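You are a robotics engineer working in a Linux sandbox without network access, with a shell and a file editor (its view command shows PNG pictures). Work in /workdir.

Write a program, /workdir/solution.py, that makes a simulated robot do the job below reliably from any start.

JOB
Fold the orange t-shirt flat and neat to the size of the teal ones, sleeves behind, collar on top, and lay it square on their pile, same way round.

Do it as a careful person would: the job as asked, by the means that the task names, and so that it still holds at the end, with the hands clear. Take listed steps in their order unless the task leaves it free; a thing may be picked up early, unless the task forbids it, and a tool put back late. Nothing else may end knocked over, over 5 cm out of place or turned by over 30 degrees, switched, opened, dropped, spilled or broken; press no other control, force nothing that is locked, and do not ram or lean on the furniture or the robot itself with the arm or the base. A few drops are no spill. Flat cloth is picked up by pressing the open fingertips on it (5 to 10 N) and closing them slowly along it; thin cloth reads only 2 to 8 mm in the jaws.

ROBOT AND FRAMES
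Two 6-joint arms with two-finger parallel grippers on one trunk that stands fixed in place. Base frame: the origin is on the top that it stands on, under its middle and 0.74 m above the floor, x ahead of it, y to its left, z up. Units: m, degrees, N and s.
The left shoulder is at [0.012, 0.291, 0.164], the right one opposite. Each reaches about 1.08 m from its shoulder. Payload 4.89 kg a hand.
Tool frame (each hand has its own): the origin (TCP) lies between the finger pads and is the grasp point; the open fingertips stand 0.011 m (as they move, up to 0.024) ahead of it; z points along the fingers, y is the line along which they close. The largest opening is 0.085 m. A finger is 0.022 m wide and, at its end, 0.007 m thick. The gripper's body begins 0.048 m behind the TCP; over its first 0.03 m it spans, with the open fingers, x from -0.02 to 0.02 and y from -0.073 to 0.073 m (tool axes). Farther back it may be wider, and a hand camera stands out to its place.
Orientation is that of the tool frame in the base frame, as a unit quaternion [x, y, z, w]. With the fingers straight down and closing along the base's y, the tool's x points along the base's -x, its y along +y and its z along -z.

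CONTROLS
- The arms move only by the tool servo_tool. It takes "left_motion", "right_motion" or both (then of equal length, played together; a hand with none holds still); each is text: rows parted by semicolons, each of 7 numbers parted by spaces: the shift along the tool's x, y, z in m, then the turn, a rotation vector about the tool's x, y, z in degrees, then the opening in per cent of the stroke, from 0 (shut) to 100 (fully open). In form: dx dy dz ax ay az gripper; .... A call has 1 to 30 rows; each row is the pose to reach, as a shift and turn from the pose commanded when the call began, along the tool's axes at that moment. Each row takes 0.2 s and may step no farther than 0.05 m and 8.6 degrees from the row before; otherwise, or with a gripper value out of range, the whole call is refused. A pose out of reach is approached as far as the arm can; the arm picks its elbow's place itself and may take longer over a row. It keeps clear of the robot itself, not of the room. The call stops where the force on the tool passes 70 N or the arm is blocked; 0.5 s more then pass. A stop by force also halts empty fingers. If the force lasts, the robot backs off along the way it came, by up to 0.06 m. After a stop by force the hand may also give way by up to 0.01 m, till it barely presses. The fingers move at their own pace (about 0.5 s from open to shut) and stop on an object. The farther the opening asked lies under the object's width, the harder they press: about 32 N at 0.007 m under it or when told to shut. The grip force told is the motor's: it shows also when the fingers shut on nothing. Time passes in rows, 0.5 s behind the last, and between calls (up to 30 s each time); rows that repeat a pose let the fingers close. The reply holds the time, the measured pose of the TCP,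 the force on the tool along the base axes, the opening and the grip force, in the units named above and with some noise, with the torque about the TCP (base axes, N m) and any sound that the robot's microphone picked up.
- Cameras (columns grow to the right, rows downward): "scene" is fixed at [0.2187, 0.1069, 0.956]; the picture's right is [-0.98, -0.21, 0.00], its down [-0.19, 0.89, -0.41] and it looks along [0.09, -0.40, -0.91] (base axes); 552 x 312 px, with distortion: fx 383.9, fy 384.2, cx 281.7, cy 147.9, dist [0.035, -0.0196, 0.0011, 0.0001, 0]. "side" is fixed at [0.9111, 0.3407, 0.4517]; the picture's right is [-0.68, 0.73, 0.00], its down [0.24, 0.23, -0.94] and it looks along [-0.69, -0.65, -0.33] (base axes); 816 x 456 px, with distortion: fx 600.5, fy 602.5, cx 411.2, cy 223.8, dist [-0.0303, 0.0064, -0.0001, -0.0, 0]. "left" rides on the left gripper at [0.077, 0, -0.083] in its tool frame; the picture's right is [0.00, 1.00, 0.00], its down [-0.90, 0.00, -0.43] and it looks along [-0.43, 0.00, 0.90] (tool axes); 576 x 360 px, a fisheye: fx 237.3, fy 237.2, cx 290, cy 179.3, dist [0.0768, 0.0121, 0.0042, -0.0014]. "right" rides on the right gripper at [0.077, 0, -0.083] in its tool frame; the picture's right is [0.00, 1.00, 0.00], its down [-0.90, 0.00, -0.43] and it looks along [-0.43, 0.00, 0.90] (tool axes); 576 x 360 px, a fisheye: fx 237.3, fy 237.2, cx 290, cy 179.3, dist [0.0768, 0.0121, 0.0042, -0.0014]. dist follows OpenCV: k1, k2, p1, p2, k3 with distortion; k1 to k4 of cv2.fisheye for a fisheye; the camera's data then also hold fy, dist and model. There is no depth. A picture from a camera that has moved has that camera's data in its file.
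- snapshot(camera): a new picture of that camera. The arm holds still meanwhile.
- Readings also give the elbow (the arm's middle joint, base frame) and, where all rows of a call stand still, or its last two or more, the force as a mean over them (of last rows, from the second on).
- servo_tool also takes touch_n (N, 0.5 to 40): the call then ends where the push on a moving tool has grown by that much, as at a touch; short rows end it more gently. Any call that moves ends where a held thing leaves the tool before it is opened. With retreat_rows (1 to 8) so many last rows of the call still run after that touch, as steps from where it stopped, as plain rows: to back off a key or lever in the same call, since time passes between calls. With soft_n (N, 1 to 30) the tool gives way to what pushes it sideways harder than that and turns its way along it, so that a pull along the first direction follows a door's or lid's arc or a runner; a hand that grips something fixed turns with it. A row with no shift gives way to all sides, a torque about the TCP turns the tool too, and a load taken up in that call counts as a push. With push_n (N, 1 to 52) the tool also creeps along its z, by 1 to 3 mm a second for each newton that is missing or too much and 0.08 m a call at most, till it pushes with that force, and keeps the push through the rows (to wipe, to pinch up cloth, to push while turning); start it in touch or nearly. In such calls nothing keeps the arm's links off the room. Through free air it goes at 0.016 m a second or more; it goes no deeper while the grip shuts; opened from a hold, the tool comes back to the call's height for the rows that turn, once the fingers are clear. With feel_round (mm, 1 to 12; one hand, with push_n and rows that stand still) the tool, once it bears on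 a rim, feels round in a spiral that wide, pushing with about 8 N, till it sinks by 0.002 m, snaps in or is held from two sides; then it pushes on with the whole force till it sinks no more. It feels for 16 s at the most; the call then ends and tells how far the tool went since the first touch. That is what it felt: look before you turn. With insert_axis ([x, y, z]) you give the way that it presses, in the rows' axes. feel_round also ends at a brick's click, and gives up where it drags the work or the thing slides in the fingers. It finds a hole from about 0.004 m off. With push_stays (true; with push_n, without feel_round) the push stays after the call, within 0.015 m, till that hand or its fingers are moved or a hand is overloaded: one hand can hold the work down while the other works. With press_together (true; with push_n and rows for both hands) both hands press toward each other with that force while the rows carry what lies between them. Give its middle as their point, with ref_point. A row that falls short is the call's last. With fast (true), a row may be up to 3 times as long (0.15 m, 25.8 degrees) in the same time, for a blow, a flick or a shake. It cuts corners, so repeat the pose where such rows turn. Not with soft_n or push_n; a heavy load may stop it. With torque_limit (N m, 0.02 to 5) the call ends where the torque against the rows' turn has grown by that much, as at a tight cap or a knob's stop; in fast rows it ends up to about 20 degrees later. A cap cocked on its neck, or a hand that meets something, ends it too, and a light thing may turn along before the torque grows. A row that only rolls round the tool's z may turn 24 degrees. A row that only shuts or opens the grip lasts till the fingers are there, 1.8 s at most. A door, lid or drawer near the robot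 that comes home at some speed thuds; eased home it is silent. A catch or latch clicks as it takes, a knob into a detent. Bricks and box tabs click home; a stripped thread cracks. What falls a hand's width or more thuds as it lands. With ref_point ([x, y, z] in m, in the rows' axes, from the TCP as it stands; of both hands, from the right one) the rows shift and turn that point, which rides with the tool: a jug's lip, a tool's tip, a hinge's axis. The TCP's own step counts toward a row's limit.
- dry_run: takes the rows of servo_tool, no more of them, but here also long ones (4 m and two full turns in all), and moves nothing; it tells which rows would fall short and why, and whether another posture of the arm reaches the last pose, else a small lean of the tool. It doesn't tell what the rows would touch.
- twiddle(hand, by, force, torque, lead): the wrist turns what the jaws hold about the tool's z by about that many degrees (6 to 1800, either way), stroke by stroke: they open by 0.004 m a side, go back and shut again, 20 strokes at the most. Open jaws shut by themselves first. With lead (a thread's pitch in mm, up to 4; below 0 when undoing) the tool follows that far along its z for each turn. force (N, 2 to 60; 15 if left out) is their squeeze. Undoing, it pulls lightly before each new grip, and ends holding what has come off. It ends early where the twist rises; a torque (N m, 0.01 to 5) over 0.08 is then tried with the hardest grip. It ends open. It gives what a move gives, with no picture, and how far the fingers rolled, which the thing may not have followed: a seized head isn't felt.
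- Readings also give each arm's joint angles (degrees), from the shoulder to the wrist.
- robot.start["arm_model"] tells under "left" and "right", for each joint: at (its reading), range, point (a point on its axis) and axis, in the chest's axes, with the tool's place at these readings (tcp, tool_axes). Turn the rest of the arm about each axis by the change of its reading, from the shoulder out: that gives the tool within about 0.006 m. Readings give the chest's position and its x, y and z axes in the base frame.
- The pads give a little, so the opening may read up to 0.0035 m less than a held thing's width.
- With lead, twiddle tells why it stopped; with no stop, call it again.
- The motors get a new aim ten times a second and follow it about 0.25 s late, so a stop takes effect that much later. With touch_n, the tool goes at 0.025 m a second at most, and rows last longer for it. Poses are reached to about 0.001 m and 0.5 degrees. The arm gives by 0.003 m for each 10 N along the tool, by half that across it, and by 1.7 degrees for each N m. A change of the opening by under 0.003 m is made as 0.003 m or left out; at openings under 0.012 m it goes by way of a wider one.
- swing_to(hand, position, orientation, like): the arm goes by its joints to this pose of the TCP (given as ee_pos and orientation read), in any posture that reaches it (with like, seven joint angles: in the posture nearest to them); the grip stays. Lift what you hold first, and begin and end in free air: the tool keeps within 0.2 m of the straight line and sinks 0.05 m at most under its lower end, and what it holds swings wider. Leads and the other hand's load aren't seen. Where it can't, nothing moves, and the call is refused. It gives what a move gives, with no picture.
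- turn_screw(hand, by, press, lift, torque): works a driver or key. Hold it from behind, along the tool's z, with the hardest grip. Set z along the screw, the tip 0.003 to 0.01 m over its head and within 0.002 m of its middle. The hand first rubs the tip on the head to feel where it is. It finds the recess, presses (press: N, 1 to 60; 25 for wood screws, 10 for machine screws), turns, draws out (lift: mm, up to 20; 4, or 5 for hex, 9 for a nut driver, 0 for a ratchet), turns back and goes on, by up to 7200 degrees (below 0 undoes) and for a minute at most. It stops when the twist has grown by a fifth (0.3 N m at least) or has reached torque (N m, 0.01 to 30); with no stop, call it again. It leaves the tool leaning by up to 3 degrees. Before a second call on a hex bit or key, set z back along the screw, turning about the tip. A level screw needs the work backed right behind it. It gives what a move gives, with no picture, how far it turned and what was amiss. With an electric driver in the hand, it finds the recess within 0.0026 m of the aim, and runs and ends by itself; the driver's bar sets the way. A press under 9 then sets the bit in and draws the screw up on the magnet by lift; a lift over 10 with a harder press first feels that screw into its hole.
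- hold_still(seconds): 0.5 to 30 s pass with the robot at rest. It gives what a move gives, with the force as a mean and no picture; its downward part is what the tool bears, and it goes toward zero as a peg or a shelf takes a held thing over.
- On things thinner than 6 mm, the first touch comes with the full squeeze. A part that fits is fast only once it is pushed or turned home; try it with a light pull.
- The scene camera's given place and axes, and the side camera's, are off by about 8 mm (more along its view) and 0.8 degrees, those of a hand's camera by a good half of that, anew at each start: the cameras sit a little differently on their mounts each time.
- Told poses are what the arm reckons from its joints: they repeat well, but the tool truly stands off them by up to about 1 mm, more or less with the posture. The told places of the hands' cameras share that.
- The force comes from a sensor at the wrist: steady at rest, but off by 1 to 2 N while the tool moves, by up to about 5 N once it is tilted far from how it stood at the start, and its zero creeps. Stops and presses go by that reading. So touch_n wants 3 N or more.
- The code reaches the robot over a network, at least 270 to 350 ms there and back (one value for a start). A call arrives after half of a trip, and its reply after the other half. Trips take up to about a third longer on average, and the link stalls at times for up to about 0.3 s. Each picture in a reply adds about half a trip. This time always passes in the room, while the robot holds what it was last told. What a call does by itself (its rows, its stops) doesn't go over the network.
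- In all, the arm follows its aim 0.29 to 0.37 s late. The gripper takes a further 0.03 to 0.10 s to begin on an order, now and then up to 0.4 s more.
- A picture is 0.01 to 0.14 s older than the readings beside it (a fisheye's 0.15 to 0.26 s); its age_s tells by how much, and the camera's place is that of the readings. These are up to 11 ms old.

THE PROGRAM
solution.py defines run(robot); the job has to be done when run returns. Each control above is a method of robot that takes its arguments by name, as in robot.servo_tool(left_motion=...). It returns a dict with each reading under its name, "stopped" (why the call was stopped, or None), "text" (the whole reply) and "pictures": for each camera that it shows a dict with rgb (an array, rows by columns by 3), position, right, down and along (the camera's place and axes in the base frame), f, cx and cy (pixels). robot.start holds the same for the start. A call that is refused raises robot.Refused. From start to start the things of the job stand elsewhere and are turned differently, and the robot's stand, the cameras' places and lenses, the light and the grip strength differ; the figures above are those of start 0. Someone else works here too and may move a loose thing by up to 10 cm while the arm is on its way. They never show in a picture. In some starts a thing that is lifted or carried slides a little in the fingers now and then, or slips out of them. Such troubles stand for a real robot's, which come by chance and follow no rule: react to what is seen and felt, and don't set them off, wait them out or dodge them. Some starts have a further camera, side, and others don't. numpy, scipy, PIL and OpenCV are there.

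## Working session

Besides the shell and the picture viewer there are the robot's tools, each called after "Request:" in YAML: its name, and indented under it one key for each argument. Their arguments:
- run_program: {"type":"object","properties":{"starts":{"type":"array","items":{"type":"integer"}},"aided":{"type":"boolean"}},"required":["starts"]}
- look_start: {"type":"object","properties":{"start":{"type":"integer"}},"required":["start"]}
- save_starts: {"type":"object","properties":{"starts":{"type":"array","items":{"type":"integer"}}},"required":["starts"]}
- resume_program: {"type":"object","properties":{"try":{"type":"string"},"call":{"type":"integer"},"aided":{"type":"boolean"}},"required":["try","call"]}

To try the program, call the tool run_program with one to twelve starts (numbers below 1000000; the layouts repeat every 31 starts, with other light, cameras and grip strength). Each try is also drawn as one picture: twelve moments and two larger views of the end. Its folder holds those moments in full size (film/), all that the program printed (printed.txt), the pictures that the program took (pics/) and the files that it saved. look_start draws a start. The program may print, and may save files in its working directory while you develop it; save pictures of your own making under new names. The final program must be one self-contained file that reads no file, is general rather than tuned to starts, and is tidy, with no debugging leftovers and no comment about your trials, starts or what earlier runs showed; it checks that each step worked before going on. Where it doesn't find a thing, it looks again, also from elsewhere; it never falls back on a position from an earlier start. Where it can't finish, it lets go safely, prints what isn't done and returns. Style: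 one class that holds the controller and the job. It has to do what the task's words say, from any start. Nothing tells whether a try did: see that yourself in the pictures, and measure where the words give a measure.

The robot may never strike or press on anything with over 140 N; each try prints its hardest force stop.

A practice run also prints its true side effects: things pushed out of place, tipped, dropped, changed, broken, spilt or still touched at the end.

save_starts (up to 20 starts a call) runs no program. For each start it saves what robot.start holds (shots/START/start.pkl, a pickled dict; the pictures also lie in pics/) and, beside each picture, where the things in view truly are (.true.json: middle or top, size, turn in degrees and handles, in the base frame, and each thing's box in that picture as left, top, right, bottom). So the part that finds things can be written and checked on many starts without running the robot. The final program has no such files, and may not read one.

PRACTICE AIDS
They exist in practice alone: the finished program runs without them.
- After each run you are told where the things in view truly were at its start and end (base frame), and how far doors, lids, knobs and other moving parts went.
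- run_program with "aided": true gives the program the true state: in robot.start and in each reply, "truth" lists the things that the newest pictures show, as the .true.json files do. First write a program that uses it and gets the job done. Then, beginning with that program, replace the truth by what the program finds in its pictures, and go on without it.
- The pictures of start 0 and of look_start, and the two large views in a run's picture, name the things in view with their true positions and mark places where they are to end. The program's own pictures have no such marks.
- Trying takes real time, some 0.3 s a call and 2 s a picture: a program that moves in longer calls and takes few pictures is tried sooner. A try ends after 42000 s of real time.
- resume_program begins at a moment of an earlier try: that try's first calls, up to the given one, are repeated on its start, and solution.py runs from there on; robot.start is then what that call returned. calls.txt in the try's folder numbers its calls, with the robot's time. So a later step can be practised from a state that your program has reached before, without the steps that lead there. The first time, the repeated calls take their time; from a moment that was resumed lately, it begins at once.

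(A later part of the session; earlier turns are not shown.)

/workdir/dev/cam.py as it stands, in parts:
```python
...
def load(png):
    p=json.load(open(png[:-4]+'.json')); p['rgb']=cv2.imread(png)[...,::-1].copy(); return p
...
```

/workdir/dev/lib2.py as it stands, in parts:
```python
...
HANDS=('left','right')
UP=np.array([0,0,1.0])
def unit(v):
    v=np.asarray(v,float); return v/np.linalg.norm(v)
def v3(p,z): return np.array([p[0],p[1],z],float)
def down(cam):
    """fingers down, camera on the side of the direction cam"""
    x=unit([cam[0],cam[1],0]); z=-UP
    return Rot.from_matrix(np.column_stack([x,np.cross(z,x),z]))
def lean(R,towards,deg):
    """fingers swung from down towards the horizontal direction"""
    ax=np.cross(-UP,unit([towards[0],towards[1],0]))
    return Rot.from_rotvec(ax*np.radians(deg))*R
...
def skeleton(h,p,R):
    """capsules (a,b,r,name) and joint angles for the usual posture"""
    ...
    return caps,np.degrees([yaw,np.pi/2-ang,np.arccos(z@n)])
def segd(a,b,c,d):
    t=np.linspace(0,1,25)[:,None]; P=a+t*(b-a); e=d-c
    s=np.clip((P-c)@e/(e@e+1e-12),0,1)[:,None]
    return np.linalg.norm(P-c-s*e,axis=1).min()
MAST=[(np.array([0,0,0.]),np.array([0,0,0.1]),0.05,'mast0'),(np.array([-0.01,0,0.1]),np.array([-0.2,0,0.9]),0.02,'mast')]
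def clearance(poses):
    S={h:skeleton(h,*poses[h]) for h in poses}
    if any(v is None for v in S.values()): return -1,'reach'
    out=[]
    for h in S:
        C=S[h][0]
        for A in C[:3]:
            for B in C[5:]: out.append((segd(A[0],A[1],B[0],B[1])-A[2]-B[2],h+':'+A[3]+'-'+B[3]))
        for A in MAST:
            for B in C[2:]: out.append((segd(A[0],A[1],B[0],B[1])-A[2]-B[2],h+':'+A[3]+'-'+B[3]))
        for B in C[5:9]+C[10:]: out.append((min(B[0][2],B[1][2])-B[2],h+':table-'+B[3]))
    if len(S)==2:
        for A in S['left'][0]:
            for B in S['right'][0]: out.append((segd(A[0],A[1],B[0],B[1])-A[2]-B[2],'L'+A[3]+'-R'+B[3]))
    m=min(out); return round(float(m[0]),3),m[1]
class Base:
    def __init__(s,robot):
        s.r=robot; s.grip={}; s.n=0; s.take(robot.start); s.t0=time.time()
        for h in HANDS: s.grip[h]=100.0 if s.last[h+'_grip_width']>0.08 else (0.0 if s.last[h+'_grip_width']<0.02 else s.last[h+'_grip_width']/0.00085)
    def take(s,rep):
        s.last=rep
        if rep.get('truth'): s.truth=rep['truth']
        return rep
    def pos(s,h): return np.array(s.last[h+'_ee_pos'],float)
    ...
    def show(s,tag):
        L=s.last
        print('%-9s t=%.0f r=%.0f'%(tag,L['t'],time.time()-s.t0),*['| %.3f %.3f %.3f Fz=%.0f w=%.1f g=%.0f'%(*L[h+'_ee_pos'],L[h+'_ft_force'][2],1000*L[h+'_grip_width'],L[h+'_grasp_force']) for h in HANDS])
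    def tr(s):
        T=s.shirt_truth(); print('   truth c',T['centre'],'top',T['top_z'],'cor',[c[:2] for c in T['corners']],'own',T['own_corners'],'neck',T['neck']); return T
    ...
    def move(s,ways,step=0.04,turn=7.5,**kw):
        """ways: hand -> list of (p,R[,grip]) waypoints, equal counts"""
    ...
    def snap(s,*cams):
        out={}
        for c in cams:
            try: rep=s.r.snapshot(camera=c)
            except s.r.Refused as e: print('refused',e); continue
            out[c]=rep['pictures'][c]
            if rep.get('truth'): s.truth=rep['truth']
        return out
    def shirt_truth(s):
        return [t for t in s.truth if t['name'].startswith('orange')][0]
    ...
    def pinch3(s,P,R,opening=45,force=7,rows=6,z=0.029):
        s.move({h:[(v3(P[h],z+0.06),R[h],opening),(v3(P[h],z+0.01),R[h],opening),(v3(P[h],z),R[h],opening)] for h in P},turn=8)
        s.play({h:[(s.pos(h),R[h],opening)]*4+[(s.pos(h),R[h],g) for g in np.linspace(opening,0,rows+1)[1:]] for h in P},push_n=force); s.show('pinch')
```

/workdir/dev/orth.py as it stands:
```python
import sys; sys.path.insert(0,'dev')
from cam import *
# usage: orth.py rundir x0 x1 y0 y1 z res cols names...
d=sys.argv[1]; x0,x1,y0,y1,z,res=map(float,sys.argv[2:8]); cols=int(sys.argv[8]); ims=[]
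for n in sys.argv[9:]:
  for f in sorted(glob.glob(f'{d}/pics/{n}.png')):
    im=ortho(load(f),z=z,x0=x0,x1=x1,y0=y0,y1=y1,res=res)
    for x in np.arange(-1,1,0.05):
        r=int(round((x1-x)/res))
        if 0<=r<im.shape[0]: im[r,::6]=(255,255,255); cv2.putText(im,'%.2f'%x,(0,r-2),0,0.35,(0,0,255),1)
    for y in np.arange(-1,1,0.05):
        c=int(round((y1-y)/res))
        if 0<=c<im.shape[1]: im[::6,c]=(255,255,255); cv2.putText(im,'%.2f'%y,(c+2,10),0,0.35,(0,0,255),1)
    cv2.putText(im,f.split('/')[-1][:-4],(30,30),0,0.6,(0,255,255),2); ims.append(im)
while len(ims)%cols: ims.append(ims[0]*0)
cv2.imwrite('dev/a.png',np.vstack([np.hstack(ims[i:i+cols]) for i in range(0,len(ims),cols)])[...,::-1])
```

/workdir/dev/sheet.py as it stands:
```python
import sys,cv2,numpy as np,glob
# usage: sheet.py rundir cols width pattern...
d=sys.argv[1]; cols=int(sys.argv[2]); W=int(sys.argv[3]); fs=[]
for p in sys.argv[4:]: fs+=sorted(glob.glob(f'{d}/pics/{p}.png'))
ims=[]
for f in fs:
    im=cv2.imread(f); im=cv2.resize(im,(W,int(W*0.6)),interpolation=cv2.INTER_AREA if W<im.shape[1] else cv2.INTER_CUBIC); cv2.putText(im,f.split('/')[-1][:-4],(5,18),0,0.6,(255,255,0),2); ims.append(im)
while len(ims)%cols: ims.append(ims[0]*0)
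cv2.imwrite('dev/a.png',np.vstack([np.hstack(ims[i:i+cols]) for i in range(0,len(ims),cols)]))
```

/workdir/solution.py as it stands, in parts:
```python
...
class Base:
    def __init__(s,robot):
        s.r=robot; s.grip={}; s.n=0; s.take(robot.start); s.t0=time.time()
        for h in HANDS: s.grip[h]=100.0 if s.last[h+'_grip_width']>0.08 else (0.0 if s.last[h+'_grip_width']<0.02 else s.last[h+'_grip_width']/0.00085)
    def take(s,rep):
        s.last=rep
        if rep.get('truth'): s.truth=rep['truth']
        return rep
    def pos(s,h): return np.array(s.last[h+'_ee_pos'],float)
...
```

View /workdir/dev/b.png

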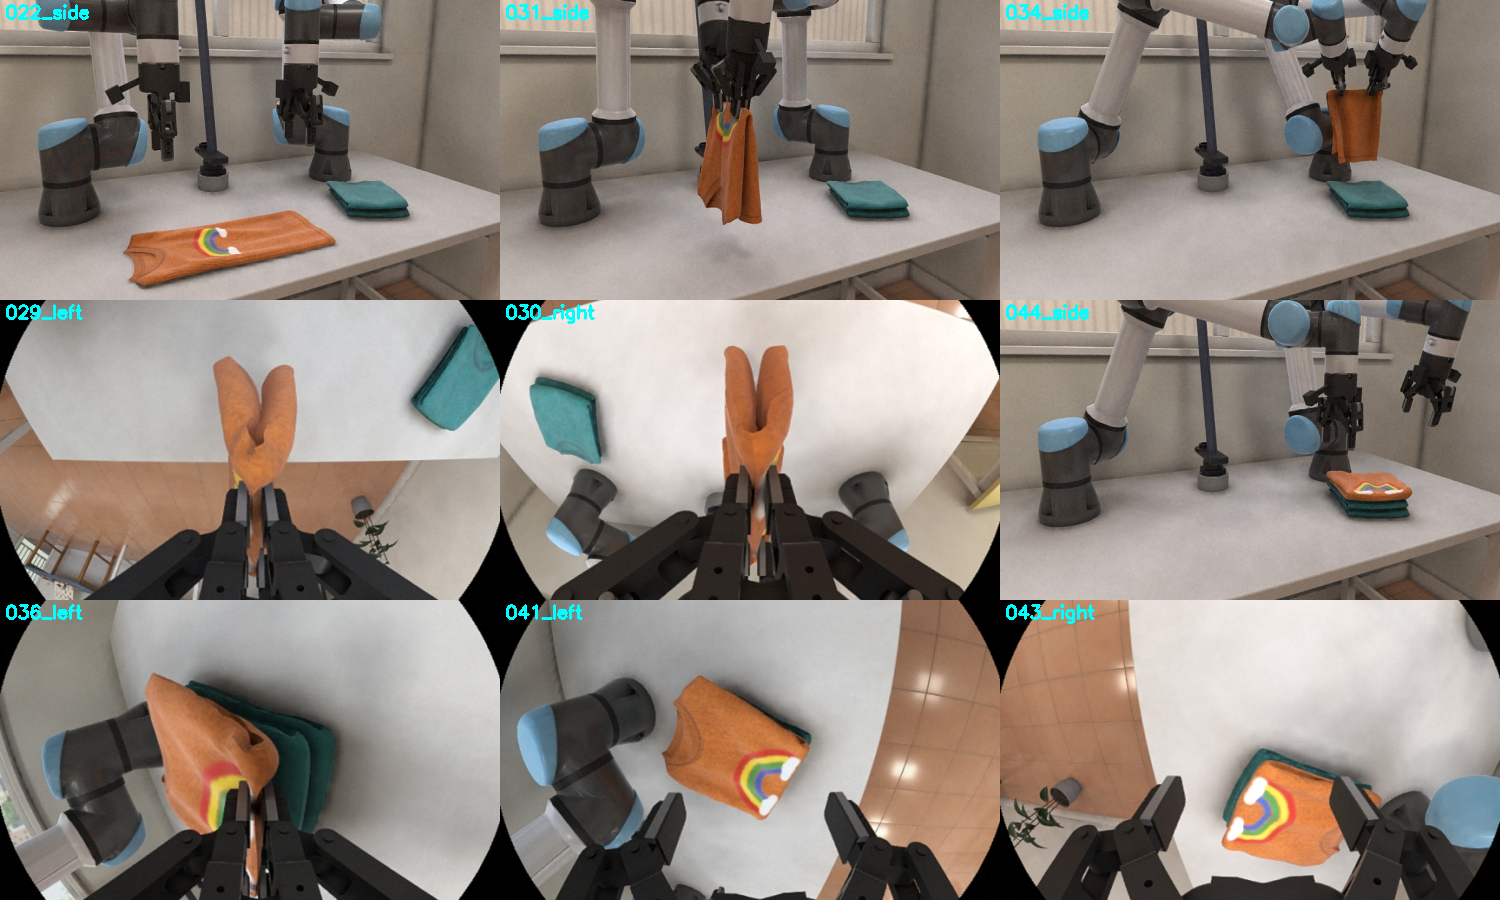

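View /workdir/dev/a.png

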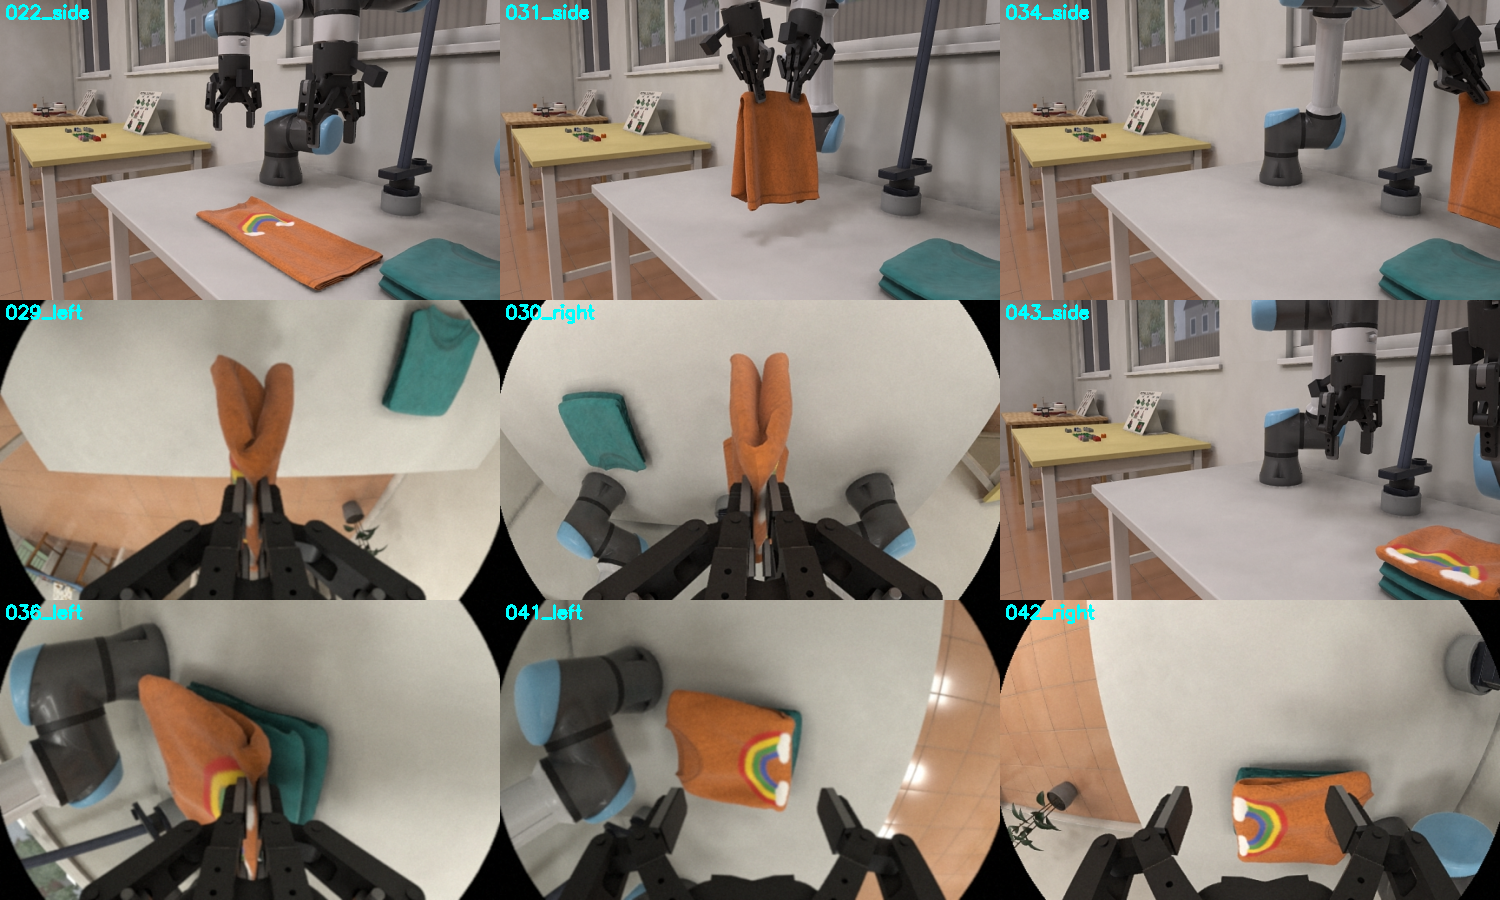

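```bash
cd /workdir && python dev/orth.py runs/009_start17 0.12 0.5 0.17 0.55 0.06 0.0008 2 041_left 043_right && cp dev/a.png dev/b.png && python dev/orth.py runs/009_start8 0.1 0.48 0.1 0.48 0.06 0.0008 2 041_left 042_right && python -c "
import cv2,numpy as np
a=cv2.imread('dev/a.png');b=cv2.imread('dev/b.png');w=min(a.shape[1],b.shape[1]);cv2.imwrite('dev/b.png',np.vstack([b[:,:w],a[:,:w]]))"; python dev/sheet.py runs/009_start6 3 500 021_side 034_side 037_side 032_left 038_left 048_side 040_left 045_left 046_right; cat shots/17/pics/000_scene.true.json | python -m json.tool --compact | cut -c1-1500
```

```text
{"time_s":0.0,"things":[{"name":"orange t-shirt","centre":[0.236,-0.086,0.002],"corners":[[-0.032,-0.157,0.003],[0.465,-0.241,0.003],[0.439,0.114,0.002],[0.111,0.17,0.002]],"top_z":0.01,"own_corners":[[0.439,0.114,0.002],[0.111,0.17,0.002],[-0.032,-0.157,0.003],[0.465,-0.241,0.003]],"lies_open":1.0,"neck":[0.202,-0.286,0.002],"box":[173,116,328,282]},{"name":"folded teal t-shirt","centre":[0.307,0.355,0.031],"size":[0.189,0.229,0.021],"yaw":69.0,"tilt":0,"foot_top_z":[0.021,0.042],"box":[105,86,183,162]},{"name":"folded teal t-shirt","centre":[0.312,0.359,0.01],"size":[0.189,0.229,0.021],"yaw":67.0,"tilt":0,"foot_top_z":[-0.002,0.022],"box":[151,87,185,153]}]}
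```

View /workdir/dev/b.png

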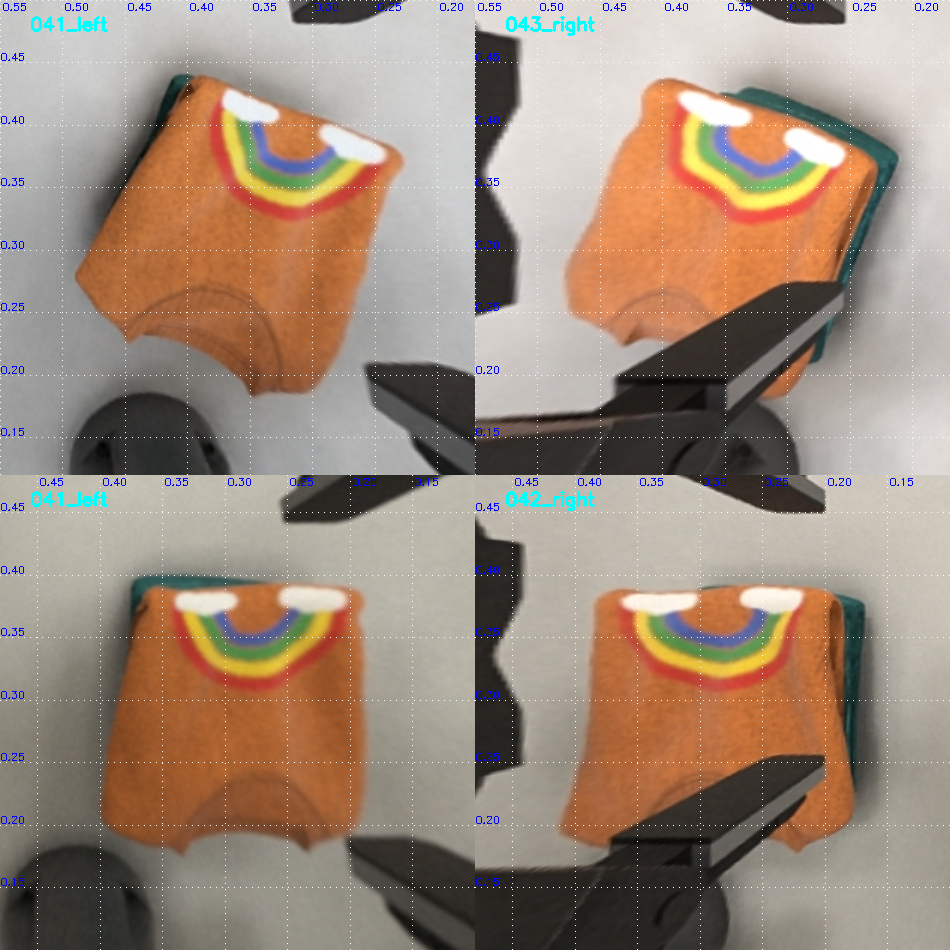

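View /workdir/dev/a.png

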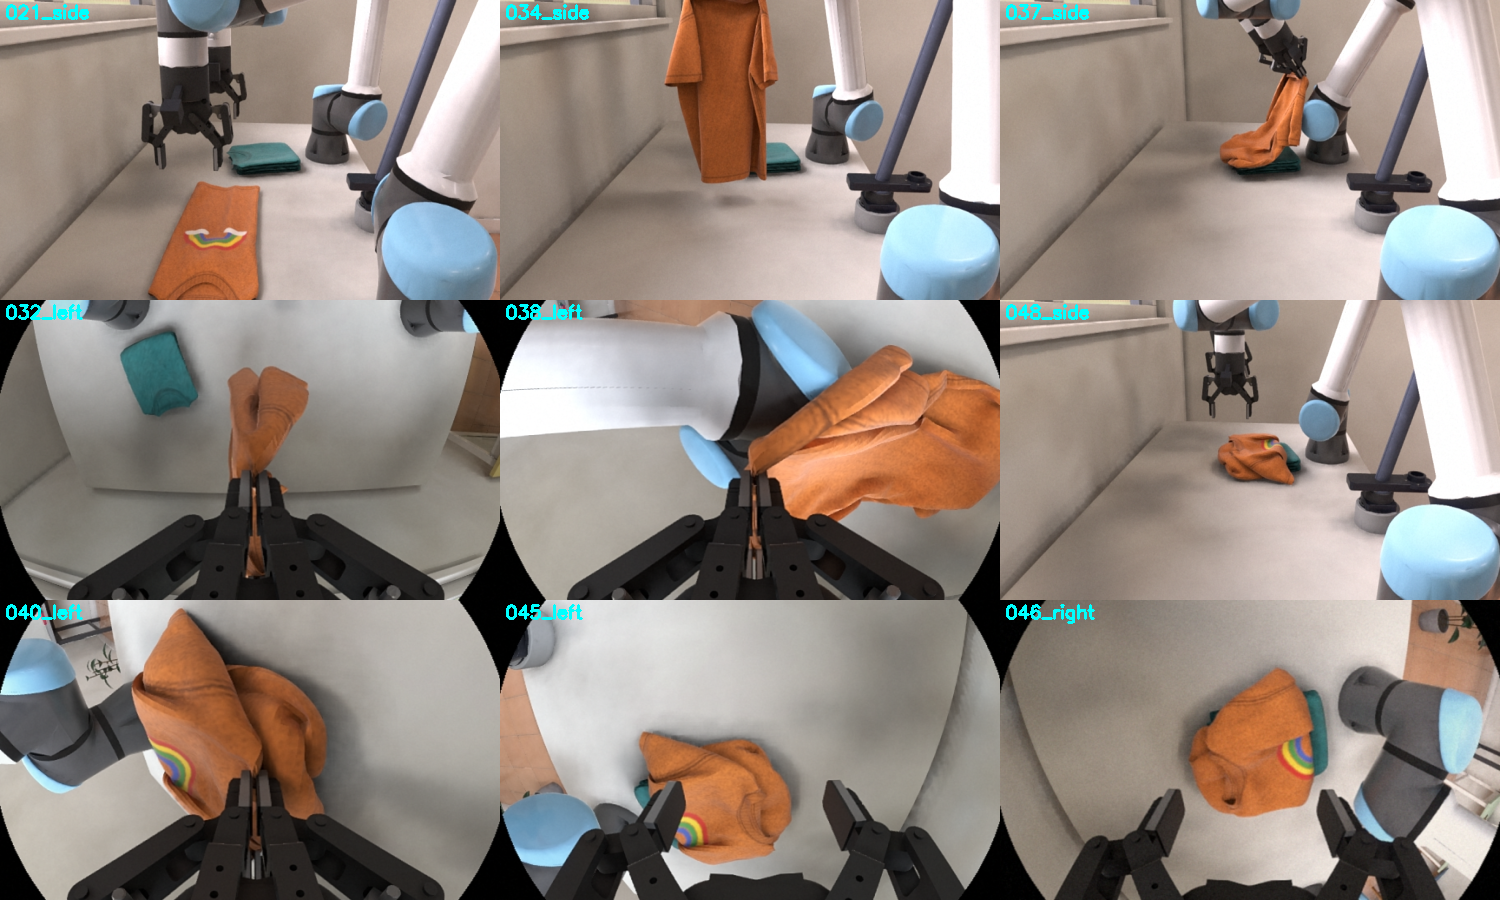

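```bash
cd /workdir && python - <<'E'
import re
s=open('dev/lib2.py').read()
a=s.index('def segd('); b=s.index('class Base:')
new='''MAST=[(np.array([0,0,0.]),np.array([0,0,0.1]),0.05,'mast0'),(np.array([-0.01,0,0.1]),np.array([-0.2,0,0.9]),0.02,'mast')]
TT=np.linspace(0,1,13)[:,None,None]
def gaps(A,B):
    a=np.array([c[0] for c in A]); b=np.array([c[1] for c in A]); ra=np.array([c[2] for c in A])
    c=np.array([k[0] for k in B]); e=np.array([k[1] for k in B])-c; rb=np.array([k[2] for k in B])
    D=(a+TT*(b-a))[:,:,None]-c
    s=np.clip((D*e).sum(-1)/((e*e).sum(-1)+1e-12),0,1)[...,None]
    G=np.linalg.norm(D-s*e,axis=-1).min(0)-ra[:,None]-rb
    i,j=np.unravel_index(G.argmin(),G.shape); return G[i,j],A[i][3]+'-'+B[j][3]
def clearance(poses):
    S={h:skeleton(h,*poses[h]) for h in poses}
    if any(v is None for v in S.values()): return -1,'reach'
    out=[]
    for h in S:
        C=S[h][0]
        for g in (gaps(C[5:],C[:3]),gaps(MAST,C[2:])): out.append((g[0],h+':'+g[1]))
    if len(S)==2: out.append(gaps(S['left'][0],S['right'][0]))
    m=min(out); return round(float(m[0]),3),m[1]
'''
open('dev/lib3.py','w').write(s[:a]+new+s[b:])
E
cat > dev/e8.py <<'E'
X=np.array([1.0,0,0]); Y=np.array([0,1.0,0])
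def pile_truth(s):
    t=max([t for t in s.truth if 'teal' in t['name']],key=lambda t:t['centre'][2]); a=np.radians(t['yaw']+90)
    return v3(t['centre'],0),np.array([np.cos(a),np.sin(a),0])
def shirt_frame(s):
    T=s.shirt_truth()
    oc=np.array(T['own_corners']); o=(oc[0]+oc[1])/2; u=unit(v3(np.array(T['neck'])-o,0)); v=np.cross(UP,u)
    return v3(o,0),u,(v if v[0]>0 else -v)
def side_folds(s,V):
    s.move({h:[(np.array([0.36,k*0.22,0.33]),down(k*Y),100)] for h,k in (('left',1),('right',-1))},step=0.048,turn=8.3); s.snap('left','right','scene')
    pc,pu=pile_truth(s); s.pile=(pc,pu)
    for attempt in range(3):
        o,u,v=shirt_frame(s)
        hem,top=('left','right') if u[1]<0 else ('right','left')
        R={hem:down(-u),top:down(u)}
        P={hem:v3(o+0.02*u+0.094*v,0),top:v3(o+0.405*u+V['vs']*v,0)}
        s.move({h:[(P[h]+UP*0.2,R[h],100)] for h in HANDS},step=0.048,turn=8.3); s.snap('left','right')
        if np.linalg.norm(shirt_frame(s)[0]-o)<0.004: break
        print('MOVED',shirt_frame(s)[0]-o)
    s.pinch3(P,R); s.snap('left','right'); print('   shift',np.round(shirt_frame(s)[0]-o,3))
    sg=-np.sign(u[1]); pv=np.cross(UP,pu)
    gap=sg*pc[1]-0.115*abs(pu[1])-0.095*abs(pv[1])
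    yc=(P['left'][1]+P['right'][1])/2; half=0.385/2
    yc=sg*min(sg*yc,gap-0.035-0.02-half); print('   yc',yc,(P['left'][1]+P['right'][1])/2)
    X1,tilt=0.485,V['t1']
    y={'left':yc+half,'right':yc-half}; x1={hem:X1,top:X1-0.094+V['vs']}
    R0={'left':down(Y),'right':down(-Y)}; R1={h:lean(R0[h],-X,tilt) for h in HANDS}
    s.move({h:[(P[h]+0.06*UP-0.015*v,R[h],0),(np.array([x1[h]-0.25,y[h],0.205]),lean(R0[h],-X,30),0),(np.array([x1[h]-0.035,y[h],0.032]),R1[h],0),(np.array([x1[h]-0.015,y[h],0.029]),R1[h],0),(np.array([x1[h],y[h],0.029]),R1[h],0)] for h in HANDS},step=0.03); s.show('laid')
    s.move({h:[(s.pos(h)+0.005*UP,None,22),(s.pos(h)+0.005*UP,None,22),(s.pos(h)+0.012*UP+0.022*X,None,22),(s.pos(h)+0.06*UP+0.02*X,None,22),(np.array([0.35,y[h],0.2]),R0[h],100)] for h in HANDS},step=0.048,turn=8.3)
    s.snap('left','right'); T=s.tr()
    oc=np.array(T['own_corners']); neck=np.array(T['neck']); near=min(oc[:2],key=lambda p:p[0]); u=Y*np.sign(u[1])
    P={hem:v3(near+0.0725*X+0.02*u,0),top:v3(neck-V['vs']*X-0.029*u,0)}
    s.pinch3(P,R0)
    s.move({h:[(v3(P[h],0.06)+0.025*X,R0[h],0),(v3(P[h],0.2)+0.185*X,R0[h],0),(v3(P[h],0.2)+0.17*X,R0[h],0),(v3(P[h],0.034)+0.012*X,R0[h],0),(v3(P[h],0.03)-0.003*X,R0[h],0)] for h in HANDS},step=0.03); s.show('down')
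    s.move({h:[(s.pos(h)+0.002*UP,None,22),(s.pos(h)+0.002*UP,None,22),(s.pos(h)+0.004*UP-0.012*X,None,22),(s.pos(h)+0.008*UP-0.024*X,None,22),(s.pos(h)+0.06*UP-0.024*X,None,22),(np.array([0.38,y[h]*0.8+0.2*yc,0.22]),R0[h],100)] for h in HANDS},step=0.048)
    s.snap('left','right'); s.tr()
def strip_truth(s):
    T=s.shirt_truth(); c=np.array(T['corners']); neck=np.array(T['neck']); hemy=np.mean(np.array(T['own_corners'])[:2,1])
    xs=np.sort(c[:,0]); return (xs[0]+xs[1])/2,(xs[2]+xs[3])/2,hemy,neck[1]
def pair(c,side,g,splay,tilt=0):
    """left hand at c+g*side, right at c-g*side; a positive tilt swings the fingers towards the robot"""
    out={}
    for h,sg,sp in zip(HANDS,(1,-1),splay):
        out[h]=(c+sg*g*side,lean(lean(down(sg*side),-sg*side,sp),np.cross(UP,side),tilt))
    return out
def best(c,side,g,splay,tilt,need=0.044,wt=0.3):
    C=[(abs(a)*(2 if a<0 else 1)+abs(b)*(2 if b<0 else 1)+wt*abs(t-tilt),a,b,t) for a in (-12,-8,-4,0,4,8,14) for b in (-12,-8,-4,0,4,8,14) for t in range(-10,61,5)]
    top=None
    for _,a,b,t in sorted(C):
        p=pair(c,side,g,(splay[0]+a,splay[1]+b),t); k=clearance(p)
        if top is None or k[0]>top[0][0]: top=(k,p,a,b,t)
        if k[0]>=need: break
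    print('   best',top[0],top[2:]); return top[1]
def ways(seq,grip=0): return {h:[(*p[h],grip) for p in seq] for h in HANDS}
def rotz(v,deg): return Rot.from_euler('z',deg,degrees=True).apply(v)
def pile_look(s,pc):
    near='left' if pc[1]>0 else 'right'; far='right' if near=='left' else 'left'; sg=np.sign(pc[1])
    for t in (0,10,20,30,40):
        R=lean(down(sg*Y),-X,t); p=v3(pc,0.36)+0.035*sg*Y+0.002*t*X-R.apply([0.077,0,-0.083])
        if clearance({near:(p,R)})[0]>0.05: break
    s.move({near:[(p,R,100)],far:[(np.array([0.4,-0.12*sg,0.25]),down(-sg*Y),100)]},step=0.048,turn=8.3)
    s.snap(near)
def run(robot):
    s=Base(robot); s.truth=robot.start['truth']; c0=np.array(s.shirt_truth()['centre'][:2])
    key=min(LAY,key=lambda k:np.linalg.norm(c0-LAY[k])); V=dict(DEF,**VAR.get(key,{})); print('variant',key,V)
    side_folds(s,V)
    x0,x1,hy,ny=strip_truth(s); pile_look(s,s.pile[0]); pc,pu=pile_truth(s); out=pu if pu[0]>0 else -pu; side=np.cross(UP,out)
    ang=np.degrees(np.arctan2(side[1],side[0]))-180
    g=V['g']; sp=V['sp']; sp2=(sp[0]+V['d'],sp[1]+V['d'])
    c=np.array([(x0+x1)/2,ny+np.sign(hy-ny)*0.226,0]); p=pair(c,-X,g,sp)
    s.move({'left':[(p['left'][0]+0.13*UP+0.1*Y-0.02*X,p['left'][1],V['op'])],'right':[(p['right'][0]+0.13*UP-0.1*Y+0.02*X,p['right'][1],V['op'])]},step=0.048,turn=8.3)
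    s.pinch3({h:p[h][0] for h in HANDS},{h:p[h][1] for h in HANDS},opening=V['op'],force=9,rows=7,z=0.036)
    s.move(ways([pair(v3(c,0.1),-X,g,sp),best(v3(c,0.31),-X,g,sp2,0)]),step=0.03); s.show('up'); s.snap('left','right','side'); s.tr()
    w=-pu; pref=45 if w[0]>0 else -10
    first=v3(pc,0.31)-0.1*w; mid=v3(pc,0.31); mid[0]=0.38; mid[1]*=0.75
    s.move(ways([best((v3(c,0.31)+mid)/2,rotz(-X,ang/2),g,sp2,0),best(mid,side,g,sp2,15 if w[0]>0 else 0)]),step=0.035); s.snap('left','right')
    seq=[best(first,side,g,sp2,20 if w[0]>0 else 0),best(v3(pc,0.27)-0.098*w,side,g,sp2,30 if w[0]>0 else 0),best(v3(pc,0.18)-0.007*w,side,g,sp2,min(pref,40)),best(v3(pc,0.088)+0.088*w,side,g,sp2,pref),best(v3(pc,0.08)+V['end']*w,side,g,sp2,pref)]
    s.move(ways(seq),step=0.03); s.show('laid'); s.snap('left','right'); s.tr()
    o2=28
    if w[0]>0: s.move({h:[(s.pos(h)+0.005*UP,None,o2),(s.pos(h)+0.005*UP,None,o2),(s.pos(h)+0.012*UP+0.025*w,None,o2),(s.pos(h)+0.07*UP+0.025*w,None,o2)] for h in HANDS},step=0.03)
    else:
        k=V['sweep']
        s.move({h:[(s.pos(h)+0.003*UP,None,o2),(s.pos(h)+0.003*UP,None,o2),(s.pos(h)+0.006*UP+k*w,None,o2),(s.pos(h)+0.03*UP+(k-0.01)*w,None,o2),(s.pos(h)+0.09*UP-0.05*w,None,o2)] for h in HANDS},step=0.03)
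    s.move({h:[(s.pos(h)+0.06*UP+0.02*X+k*0.05*Y,None,100)] for h,k in (('left',1),('right',-1))},step=0.045)
    pile_look(s,pc); s.snap('side'); T=s.tr(); pv=np.cross(UP,pu); pc,pu=pile_truth(s)
    rel=lambda q:[round(float((v3(q,0)-pc)@k),3) for k in (pu,pv)]
    print('RESULT',key,'top',T['top_z'],'cor',sorted(rel(q) for q in T['corners']),'neck',rel(T['neck']),'own',[rel(q) for q in T['own_corners']]); print('PILE',*pc[:2],*pu[:2])
DEF=dict(g=0.06,sp=(10,12),d=5,op=55,vs=0.092,t1=27,end=0.113,sweep=0.015)
VAR={0:dict(g=0.068,sp=(7,9),d=0),1:dict(g=0.068,sp=(7,9),d=10),3:dict(g=0.052,sp=(13,15),d=0,t1=12),5:dict(g=0.052,sp=(13,15),d=10),7:dict(vs=0.084),8:dict(g=0.075,sp=(5,7),d=5,t1=12),
 9:dict(g=0.068,sp=(7,9),d=18),10:dict(d=10,op=70),11:dict(d=10,op=42),2:dict(end=0.1),4:dict(d=10,end=0.1,sweep=0.0),6:dict(g=0.068,sp=(7,9),end=0.1,sweep=0.025)}
E
python - <<'E'
import json
L={}
for n in range(20):
    for c in ('scene','left','right','side'):
        for t in json.load(open(f'/workdir/shots/{n}/pics/000_{c}.true.json'))['things']:
            if 'orange' in t['name']: L[n]=t['centre'][:2]
open('/workdir/dev/lay.py','w').write('LAY=%r\n'%L); print(L)
E
cat > dev/mock.py <<'E'
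import pickle,json,sys,numpy as np,copy
from scipy.spatial.transform import Rotation as Rot
class Mock:
    class Refused(Exception): pass
    def __init__(s,n):
        s.start=pickle.load(open(f'shots/{n}/start.pkl','rb')); th={}
        for c in ('scene','left','right','side'):
            for t in json.load(open(f'shots/{n}/pics/000_{c}.true.json'))['things']: th[t['name']+str(t['centre'])]=t
        s.start['truth']=list(th.values()); s.st=dict(s.start); s.calls=0; s.pinches=0; s.ys=None
    def servo_tool(s,**kw):
        s.calls+=1
        for h in ('left','right'):
            if h+'_motion' in kw:
                rows=np.array([[float(x) for x in r.split()] for r in kw[h+'_motion'].split(';')]); assert len(rows)<=30
                prev=np.zeros(7)
                for r in rows:
                    assert np.linalg.norm(r[:3]-prev[:3])<=0.05,r; assert np.degrees((Rot.from_rotvec(prev[3:6],degrees=True).inv()*Rot.from_rotvec(r[3:6],degrees=True)).magnitude())<=8.6; prev=r
                R=Rot.from_quat(s.st[h+'_orientation']); s.st[h+'_ee_pos']=list(np.array(s.st[h+'_ee_pos'])+R.apply(r[:3])); s.st[h+'_orientation']=list((R*Rot.from_rotvec(r[3:6],degrees=True)).as_quat()); s.st[h+'_grip_width']=max(r[6]*0.00085,0.0032)
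        s.st['t']+=0.2*len(rows)+0.9
        if 'push_n' in kw: s.pinches+=1
        T=[t for t in s.start['truth'] if 'orange' in t['name']][0]
        if s.pinches==1 and r[6]>50:
            sg=np.sign(T['neck'][1]-T['centre'][1]); yc=(s.st['left_ee_pos'][1]+s.st['right_ee_pos'][1])/2; hy=yc-sg*0.2125
            T['own_corners']=[[0.228,hy,0],[0.415,hy,0],[0,0,0],[0,0,0]]; T['neck']=[0.393,hy+sg*0.432,0]; T['corners']=[[0.278,hy,0],[0.278,0,0],[0.46,0,0],[0.46,0,0]]
        return dict(s.st)
    def snapshot(s,camera): return s.start
if __name__=='__main__':
    src=open('solution.py').read()
    for n in sys.argv[1:]:
        m=Mock(int(n)); G={}; exec(src,G)
        G['Base'].tr=lambda s:s.shirt_truth(); G['Base'].show=lambda s,t:print('  ['+t+']',end='')
        print('START',n); G['run'](m)
E
cat dev/lib3.py dev/lay.py dev/e8.py > solution.py; time python dev/mock.py 0 1 2 3 4 5 6 7 8 9 10 11 2>&1 | grep -v -e RESULT -e PILE -e variant -e shift | tr '\n' ' ' | sed 's/START/\nSTART/g; s/  */ /g' | cut -c1-1300
```

```text
{0: [0.293, -0.129], 1: [0.23, -0.081], 2: [0.271, 0.061], 3: [0.264, -0.083], 4: [0.307, 0.047], 5: [0.322, 0.004], 6: [0.23, 0.081], 7: [0.27, -0.126], 8: [0.272, -0.075], 9: [0.284, -0.086], 10: [0.247, -0.108], 11: [0.233, -0.059], 12: [0.233, -0.099], 13: [0.248, -0.065], 14: [0.319, -0.108], 15: [0.317, -0.014], 16: [0.237, -0.069], 17: [0.236, -0.086], 18: [0.296, 0.041], 19: [0.234, -0.113]}

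START 0 Traceback (most recent call last): File "/workdir/dev/mock.py", line 32, in <module> print('
START',n); G['run'](m) ~~~~~~~~^^^ File "<string>", line 192, in run File "<string>", line 137, in side_folds File "<string>", line 129, in pile_truth ValueError: max() iterable argument is empty 
real	0m0.585s
user	0m0.593s
sys	0m0.081s
```

```bash
cd /workdir && python - <<'E'
s=open('dev/lib3.py').read()
s=s.replace("if rep.get('truth'): s.truth=rep['truth']\n        return rep","s.merge(rep)\n        return rep\n    def merge(s,rep):\n        for t in rep.get('truth') or []: s.known[t['name']+(str(t['centre'][2]>0.02) if 'teal' in t['name'] else '')]=t\n        s.truth=list(s.known.values())")
s=s.replace("            if rep.get('truth'): s.truth=rep['truth']\n","            s.merge(rep)\n").replace("s.r=robot; ","s.r=robot; s.known={}; ")
open('dev/lib3.py','w').write(s)
s=open('dev/mock.py').read()
s=s.replace("        s.start['truth']=list","        if not any('teal' in k for k in th): th['p']=dict(name='teal',centre=[0.35,0.35,0.031],yaw=90); print('nopile')\n        s.start['truth']=list")
open('dev/mock.py','w').write(s)
s=open('dev/e8.py').read()
s=s.replace("s.truth=robot.start['truth']; ","").replace("    pc,pu=pile_truth(s); s.pile=(pc,pu)\n","""    if not any('teal' in t['name'] for t in s.truth):
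        s.move({h:[(np.array([0.4,k*0.4,0.33]),down(k*Y),100)] for h,k in (('left',1),('right',-1))},step=0.048); s.snap('left','right')
    pc,pu=pile_truth(s); s.pile=(pc,pu)
""")
open('dev/e8.py','w').write(s)
E
cat dev/lib3.py dev/lay.py dev/e8.py > solution.py; time python dev/mock.py 0 1 2 3 4 5 6 7 8 9 10 11 2>&1 | grep -v -e RESULT -e PILE -e variant -e shift | tr '\n' ' ' | sed 's/START/\nSTART/g; s/  */ /g; s/best //g' | cut -c1-1000
```

```text
nopile 
START 0 yc -0.08471302508907447 -0.08471302508907447 [laid] [pinch] [down] clear (0.028, 'w2-w2', 2) 6 [pinch] (0.044, 'w2-w2') (0, 4, 0) clear (0.028, 'w2-w2', 0) 10 [up] (0.081, 'w3-w3') (0, 0, 0) (0.081, 'w3-w3') (0, 0, 15) clear (0.046, 'w2-w2', 0) 14 (0.081, 'w3-w3') (0, 0, 20) (0.07, 'shoulder-finger') (0, 0, 30) (0.081, 'w3-w3') (0, 0, 40) (0.081, 'w3-w3') (0, 0, 45) (0.081, 'w3-w3') (0, 0, 45) [laid] clear (-1, 'reach', 2) 5 clear (-1, 'reach', 0) 2 
START 1 yc -0.0814314279447596 -0.0814314279447596 [laid] [pinch] [down] clear (0.028, 'w2-w2', 2) 6 [pinch] (0.099, 'finger-finger') (0, 0, 0) clear (0.028, 'w2-w2', 0) 10 [up] (0.099, 'finger-finger') (0, 0, 0) (0.099, 'finger-finger') (0, 0, 15) (0.078, 'upper-cam') (0, 0, 20) (0.079, 'upper-cam') (0, 0, 30) (0.099, 'finger-finger') (0, 0, 40) (0.099, 'finger-finger') (0, 0, 45) (0.099, 'finger-finger') (0, 0, 45) 
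START 2 yc 0.04434197850657132 0.03787537176618029 [laid] [pinch] [down] [pinch] (0.084, 'finger-finger') (0, 0, 0) [up] (0.084, 'finger-finger') (0, 0, 0) (0.084, 'finger-finger') (0, 0, 0) (0.084, 'finger-finger') (0, 0, 0) (0.084, 'finger-finger') (0, 0, 0) (0.049, 'link-shoulder') (0, 0, 10) (0.037, 'cam-shoulder') (-12, -12, 60) (0.025, 'cam-shoulder') (-12, -12, 60) clear (0.025, 'cam-shoulder', 16) 17 [laid] clear (0.006, 'cam-shoulder', 2) 7 clear (0.048, 'finger-shoulder', 0) 2 
START 3 yc -0.07629498351358402 -0.07629498351358402 [laid] [pinch] [down] clear (0.048, 'w2-w2', 2) 6 [pinch] (0.048, 'w2-w2') (0, 0, 0) clear (0.048, 'w2-w2', 0) 10 [up] (0.069, 'finger-finger') (0, 0, 0) (0.069, 'finger-finger') (0, 0, 15) (0.069, 'finger-finger') (0, 0, 20) (0.069, 'finger-finger') (0, 0, 30) (0.069, 'finger-finger') (0, 0, 40) (0.069, 'finger-finger') (0, 0, 45) (0.069, 'finger-finger') (0, 0, 45) 
START 4 yc 0.030586500587478332 0.030586500587478332 [laid] [pinch] [down] clear (0.049, 'w2-w2', 2) 6 [pinch] (0.082, 'finger-finger') (0, 0, 0) clear (0.049, 'w2-w2', 0) 10 [up] (0.082, 'finger-finger') (0, 0, 0) (0.082, 'finger-finger') (0, 0, 0) (0.082, 'finger-finger') (0, 0, 0) (0.082, 'finger-finger') (0, 0, 0) (0.056, 'right:mast-elbow') (0, 0, 0) (0.044, 'finger-shoulder') (0, -12, 50) (0.043, 'finger-shoulder') (-4, -12, 55) clear (0.043, 'finger-shoulder', 16) 20 [laid] clear (0.028, 'finger-shoulder', 3) 7 
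START 5 yc 0.01962395325094539 0.01962395325094539 [laid] [pinch] [down] [pinch] (0.065, 'finger-finger') (0, 0, 0) [up] (0.065, 'finger-finger') (0, 0, 0) (0.065, 'finger-finger') (0, 0, 15) (0.045, 'upper-cam') (-12, -4, 35) (0.045, 'upper-cam') (-12, -12, 35) (0.065, 'finger-finger') (0, 0, 40) (0.065, 'finger-finger') (0, 0, 45) (0.065, 'finger-finger') (0, 0, 45) clear (0.044, 'upper-cam', 8) 21 
START 6 yc 0.06749659476268756 0.06749659476268756 [laid] [pinch] [down] clear (0.045, 'w2-w2', 2) 6 [pinch] (0.083, 'w2-w2') (0, 0, 0) clear (0.045, 'w2-w2', 0) 10 [up] (0.099, 'w3-w3') (0, 0, 0) (0.099, 'w3-w3') (0, 0, 0) (0.099, 'w3-w3') (0, 0, 0) (0.099, 'w3-w3') (0, 0, 0) (0.052, 'link-shoulder') (0, 0, 5) (0.04, 'finger-shoulder') (0, -12, 60) (0.033, 'link-shoulder') (-12, -12, 60) clear (0.033, 'link-shoulder', 18) 19 [laid] clear (0.003, 'finger-shoulder', 3) 7 clear (0.048, 'finger-shoulder', 0) 2 
START 7 yc -0.13689765568486606 -0.13689765568486606 [laid] [pinch] [down] clear (0.045, 'right:w2-upper', 3) 10 clear (0.031, 'w2-w2', 2) 6 [pinch] (0.073, 'w2-w2') (0, 0, 0) clear (0.031, 'w2-w2', 0) 10 [up] (0.084, 'finger-finger') (0, 0, 0) (0.084, 'finger-finger') (0, 0, 15) (0.084, 'finger-finger') (0, 0, 20) (0.084, 'finger-finger') (0, 0, 30) (0.084, 'finger-finger') (0, 0, 40) (0.084, 'finger-finger') (0, 0, 25) (0.084, 'finger-finger') (0, 0, 20) [laid] clear (-1, 'reach', 2) 5 clear (-1, 'reach', 0) 2 
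START 8 yc -0.06245557068760177 -0.05818473401732584 [laid] [pinch] [down] clear (0.028, 'w2-w2', 2) 6 [pinch] (0.067, 'w2-w2') (0, 0, 0) clear (0.028, 'w2-w2', 0) 10 [up] (0.106, 'w3-w3') (0, 0, 0) (0.106, 'w3-w3') (0, 0, 15) (0.066, 'upper-finger') (0, 0, 20) (0.048, 'shoulder-finger') (0, 0, 30) (0.096, 'shoulder-finger') (0, 0, 40) (0.106, 'w3-w3') (0, 0, 45) (0.106, 'w3-w3') (0, 0, 45) clear (0.046, 'shoulder-finger', 10) 21 
START 9 yc -0.10706153242976409 -0.056749146212321994 [laid] [pinch] [down] clear (0.025, 'w2-w2', 2) 6 [pinch] (0.091, 'w3-elbow') (0, 0, 0) clear (0.025, 'w2-w2', 0) 10 [up] (0.096, 'finger-finger') (0, 0, 0) (0.096, 'finger-finger') (0, 0, 15) (0.05, 'left:mast-elbow') (0, 0, 30) (0.044, 'left:finger-shoulder') (-8, 0, 45) (0.072, 'left:finger-shoulder') (0, 0, 40) (0.096, 'finger-finger') (0, 0, 45) (0.096, 'finger-finger') (0, 0, 45) clear (0.04, 'left:finger-shoulder', 8) 19 [laid] clear (-1, 'reach', 2) 5 clear (-1, 'reach', 0) 2 
START 10 yc -0.09766157650633132 -0.09766157650633132 [laid] [pinch] [down] clear (0.036, 'w2-w2', 2) 6 [pinch] (0.082, 'finger-finger') (0, 0, 0) clear (0.036, 'w2-w2', 0) 10 [up] (0.082, 'finger-finger') (0, 0, 0) (0.082, 'finger-finger') (0, 0, 15) (0.076, 'left:mast-elbow') (0, 0, 20) (0.074, 'left:finger-shoulder') (0, 0, 30) (0.082, 'finger-finger') (0, 0, 40) (0.082, 'finger-finger') (0, 0, 35) (0.082, 'finger-finger') (0, 0, 30) [laid] clear (-1, 'reach', 2) 5 clear (-1, 'reach', 0) 2 
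START 11 yc -0.042285610893554856 -0.042285610893554856 [laid] [pinch] [down] clear (0.042, 'w2-w2', 2) 6 [pinch] (0.082, 'finger-finger') (0, 0, 0) clear (0.042, 'w2-w2', 0) 10 [up] (0.082, 'finger-finger') (0, 0, 0) (0.082, 'finger-finger') (0, 0, 15) (0.069, 'upper-finger') (0, 0, 20) (0.057, 'shoulder-finger') (0, 0, 30) (0.082, 'finger-finger') (0, 0, 40) (0.082, 'finger-finger') (0, 0, 45) (0.082, 'finger-finger') (0, 0, 45) 
real	0m6.355s
user	0m6.394s
sys	0m0.054s
```

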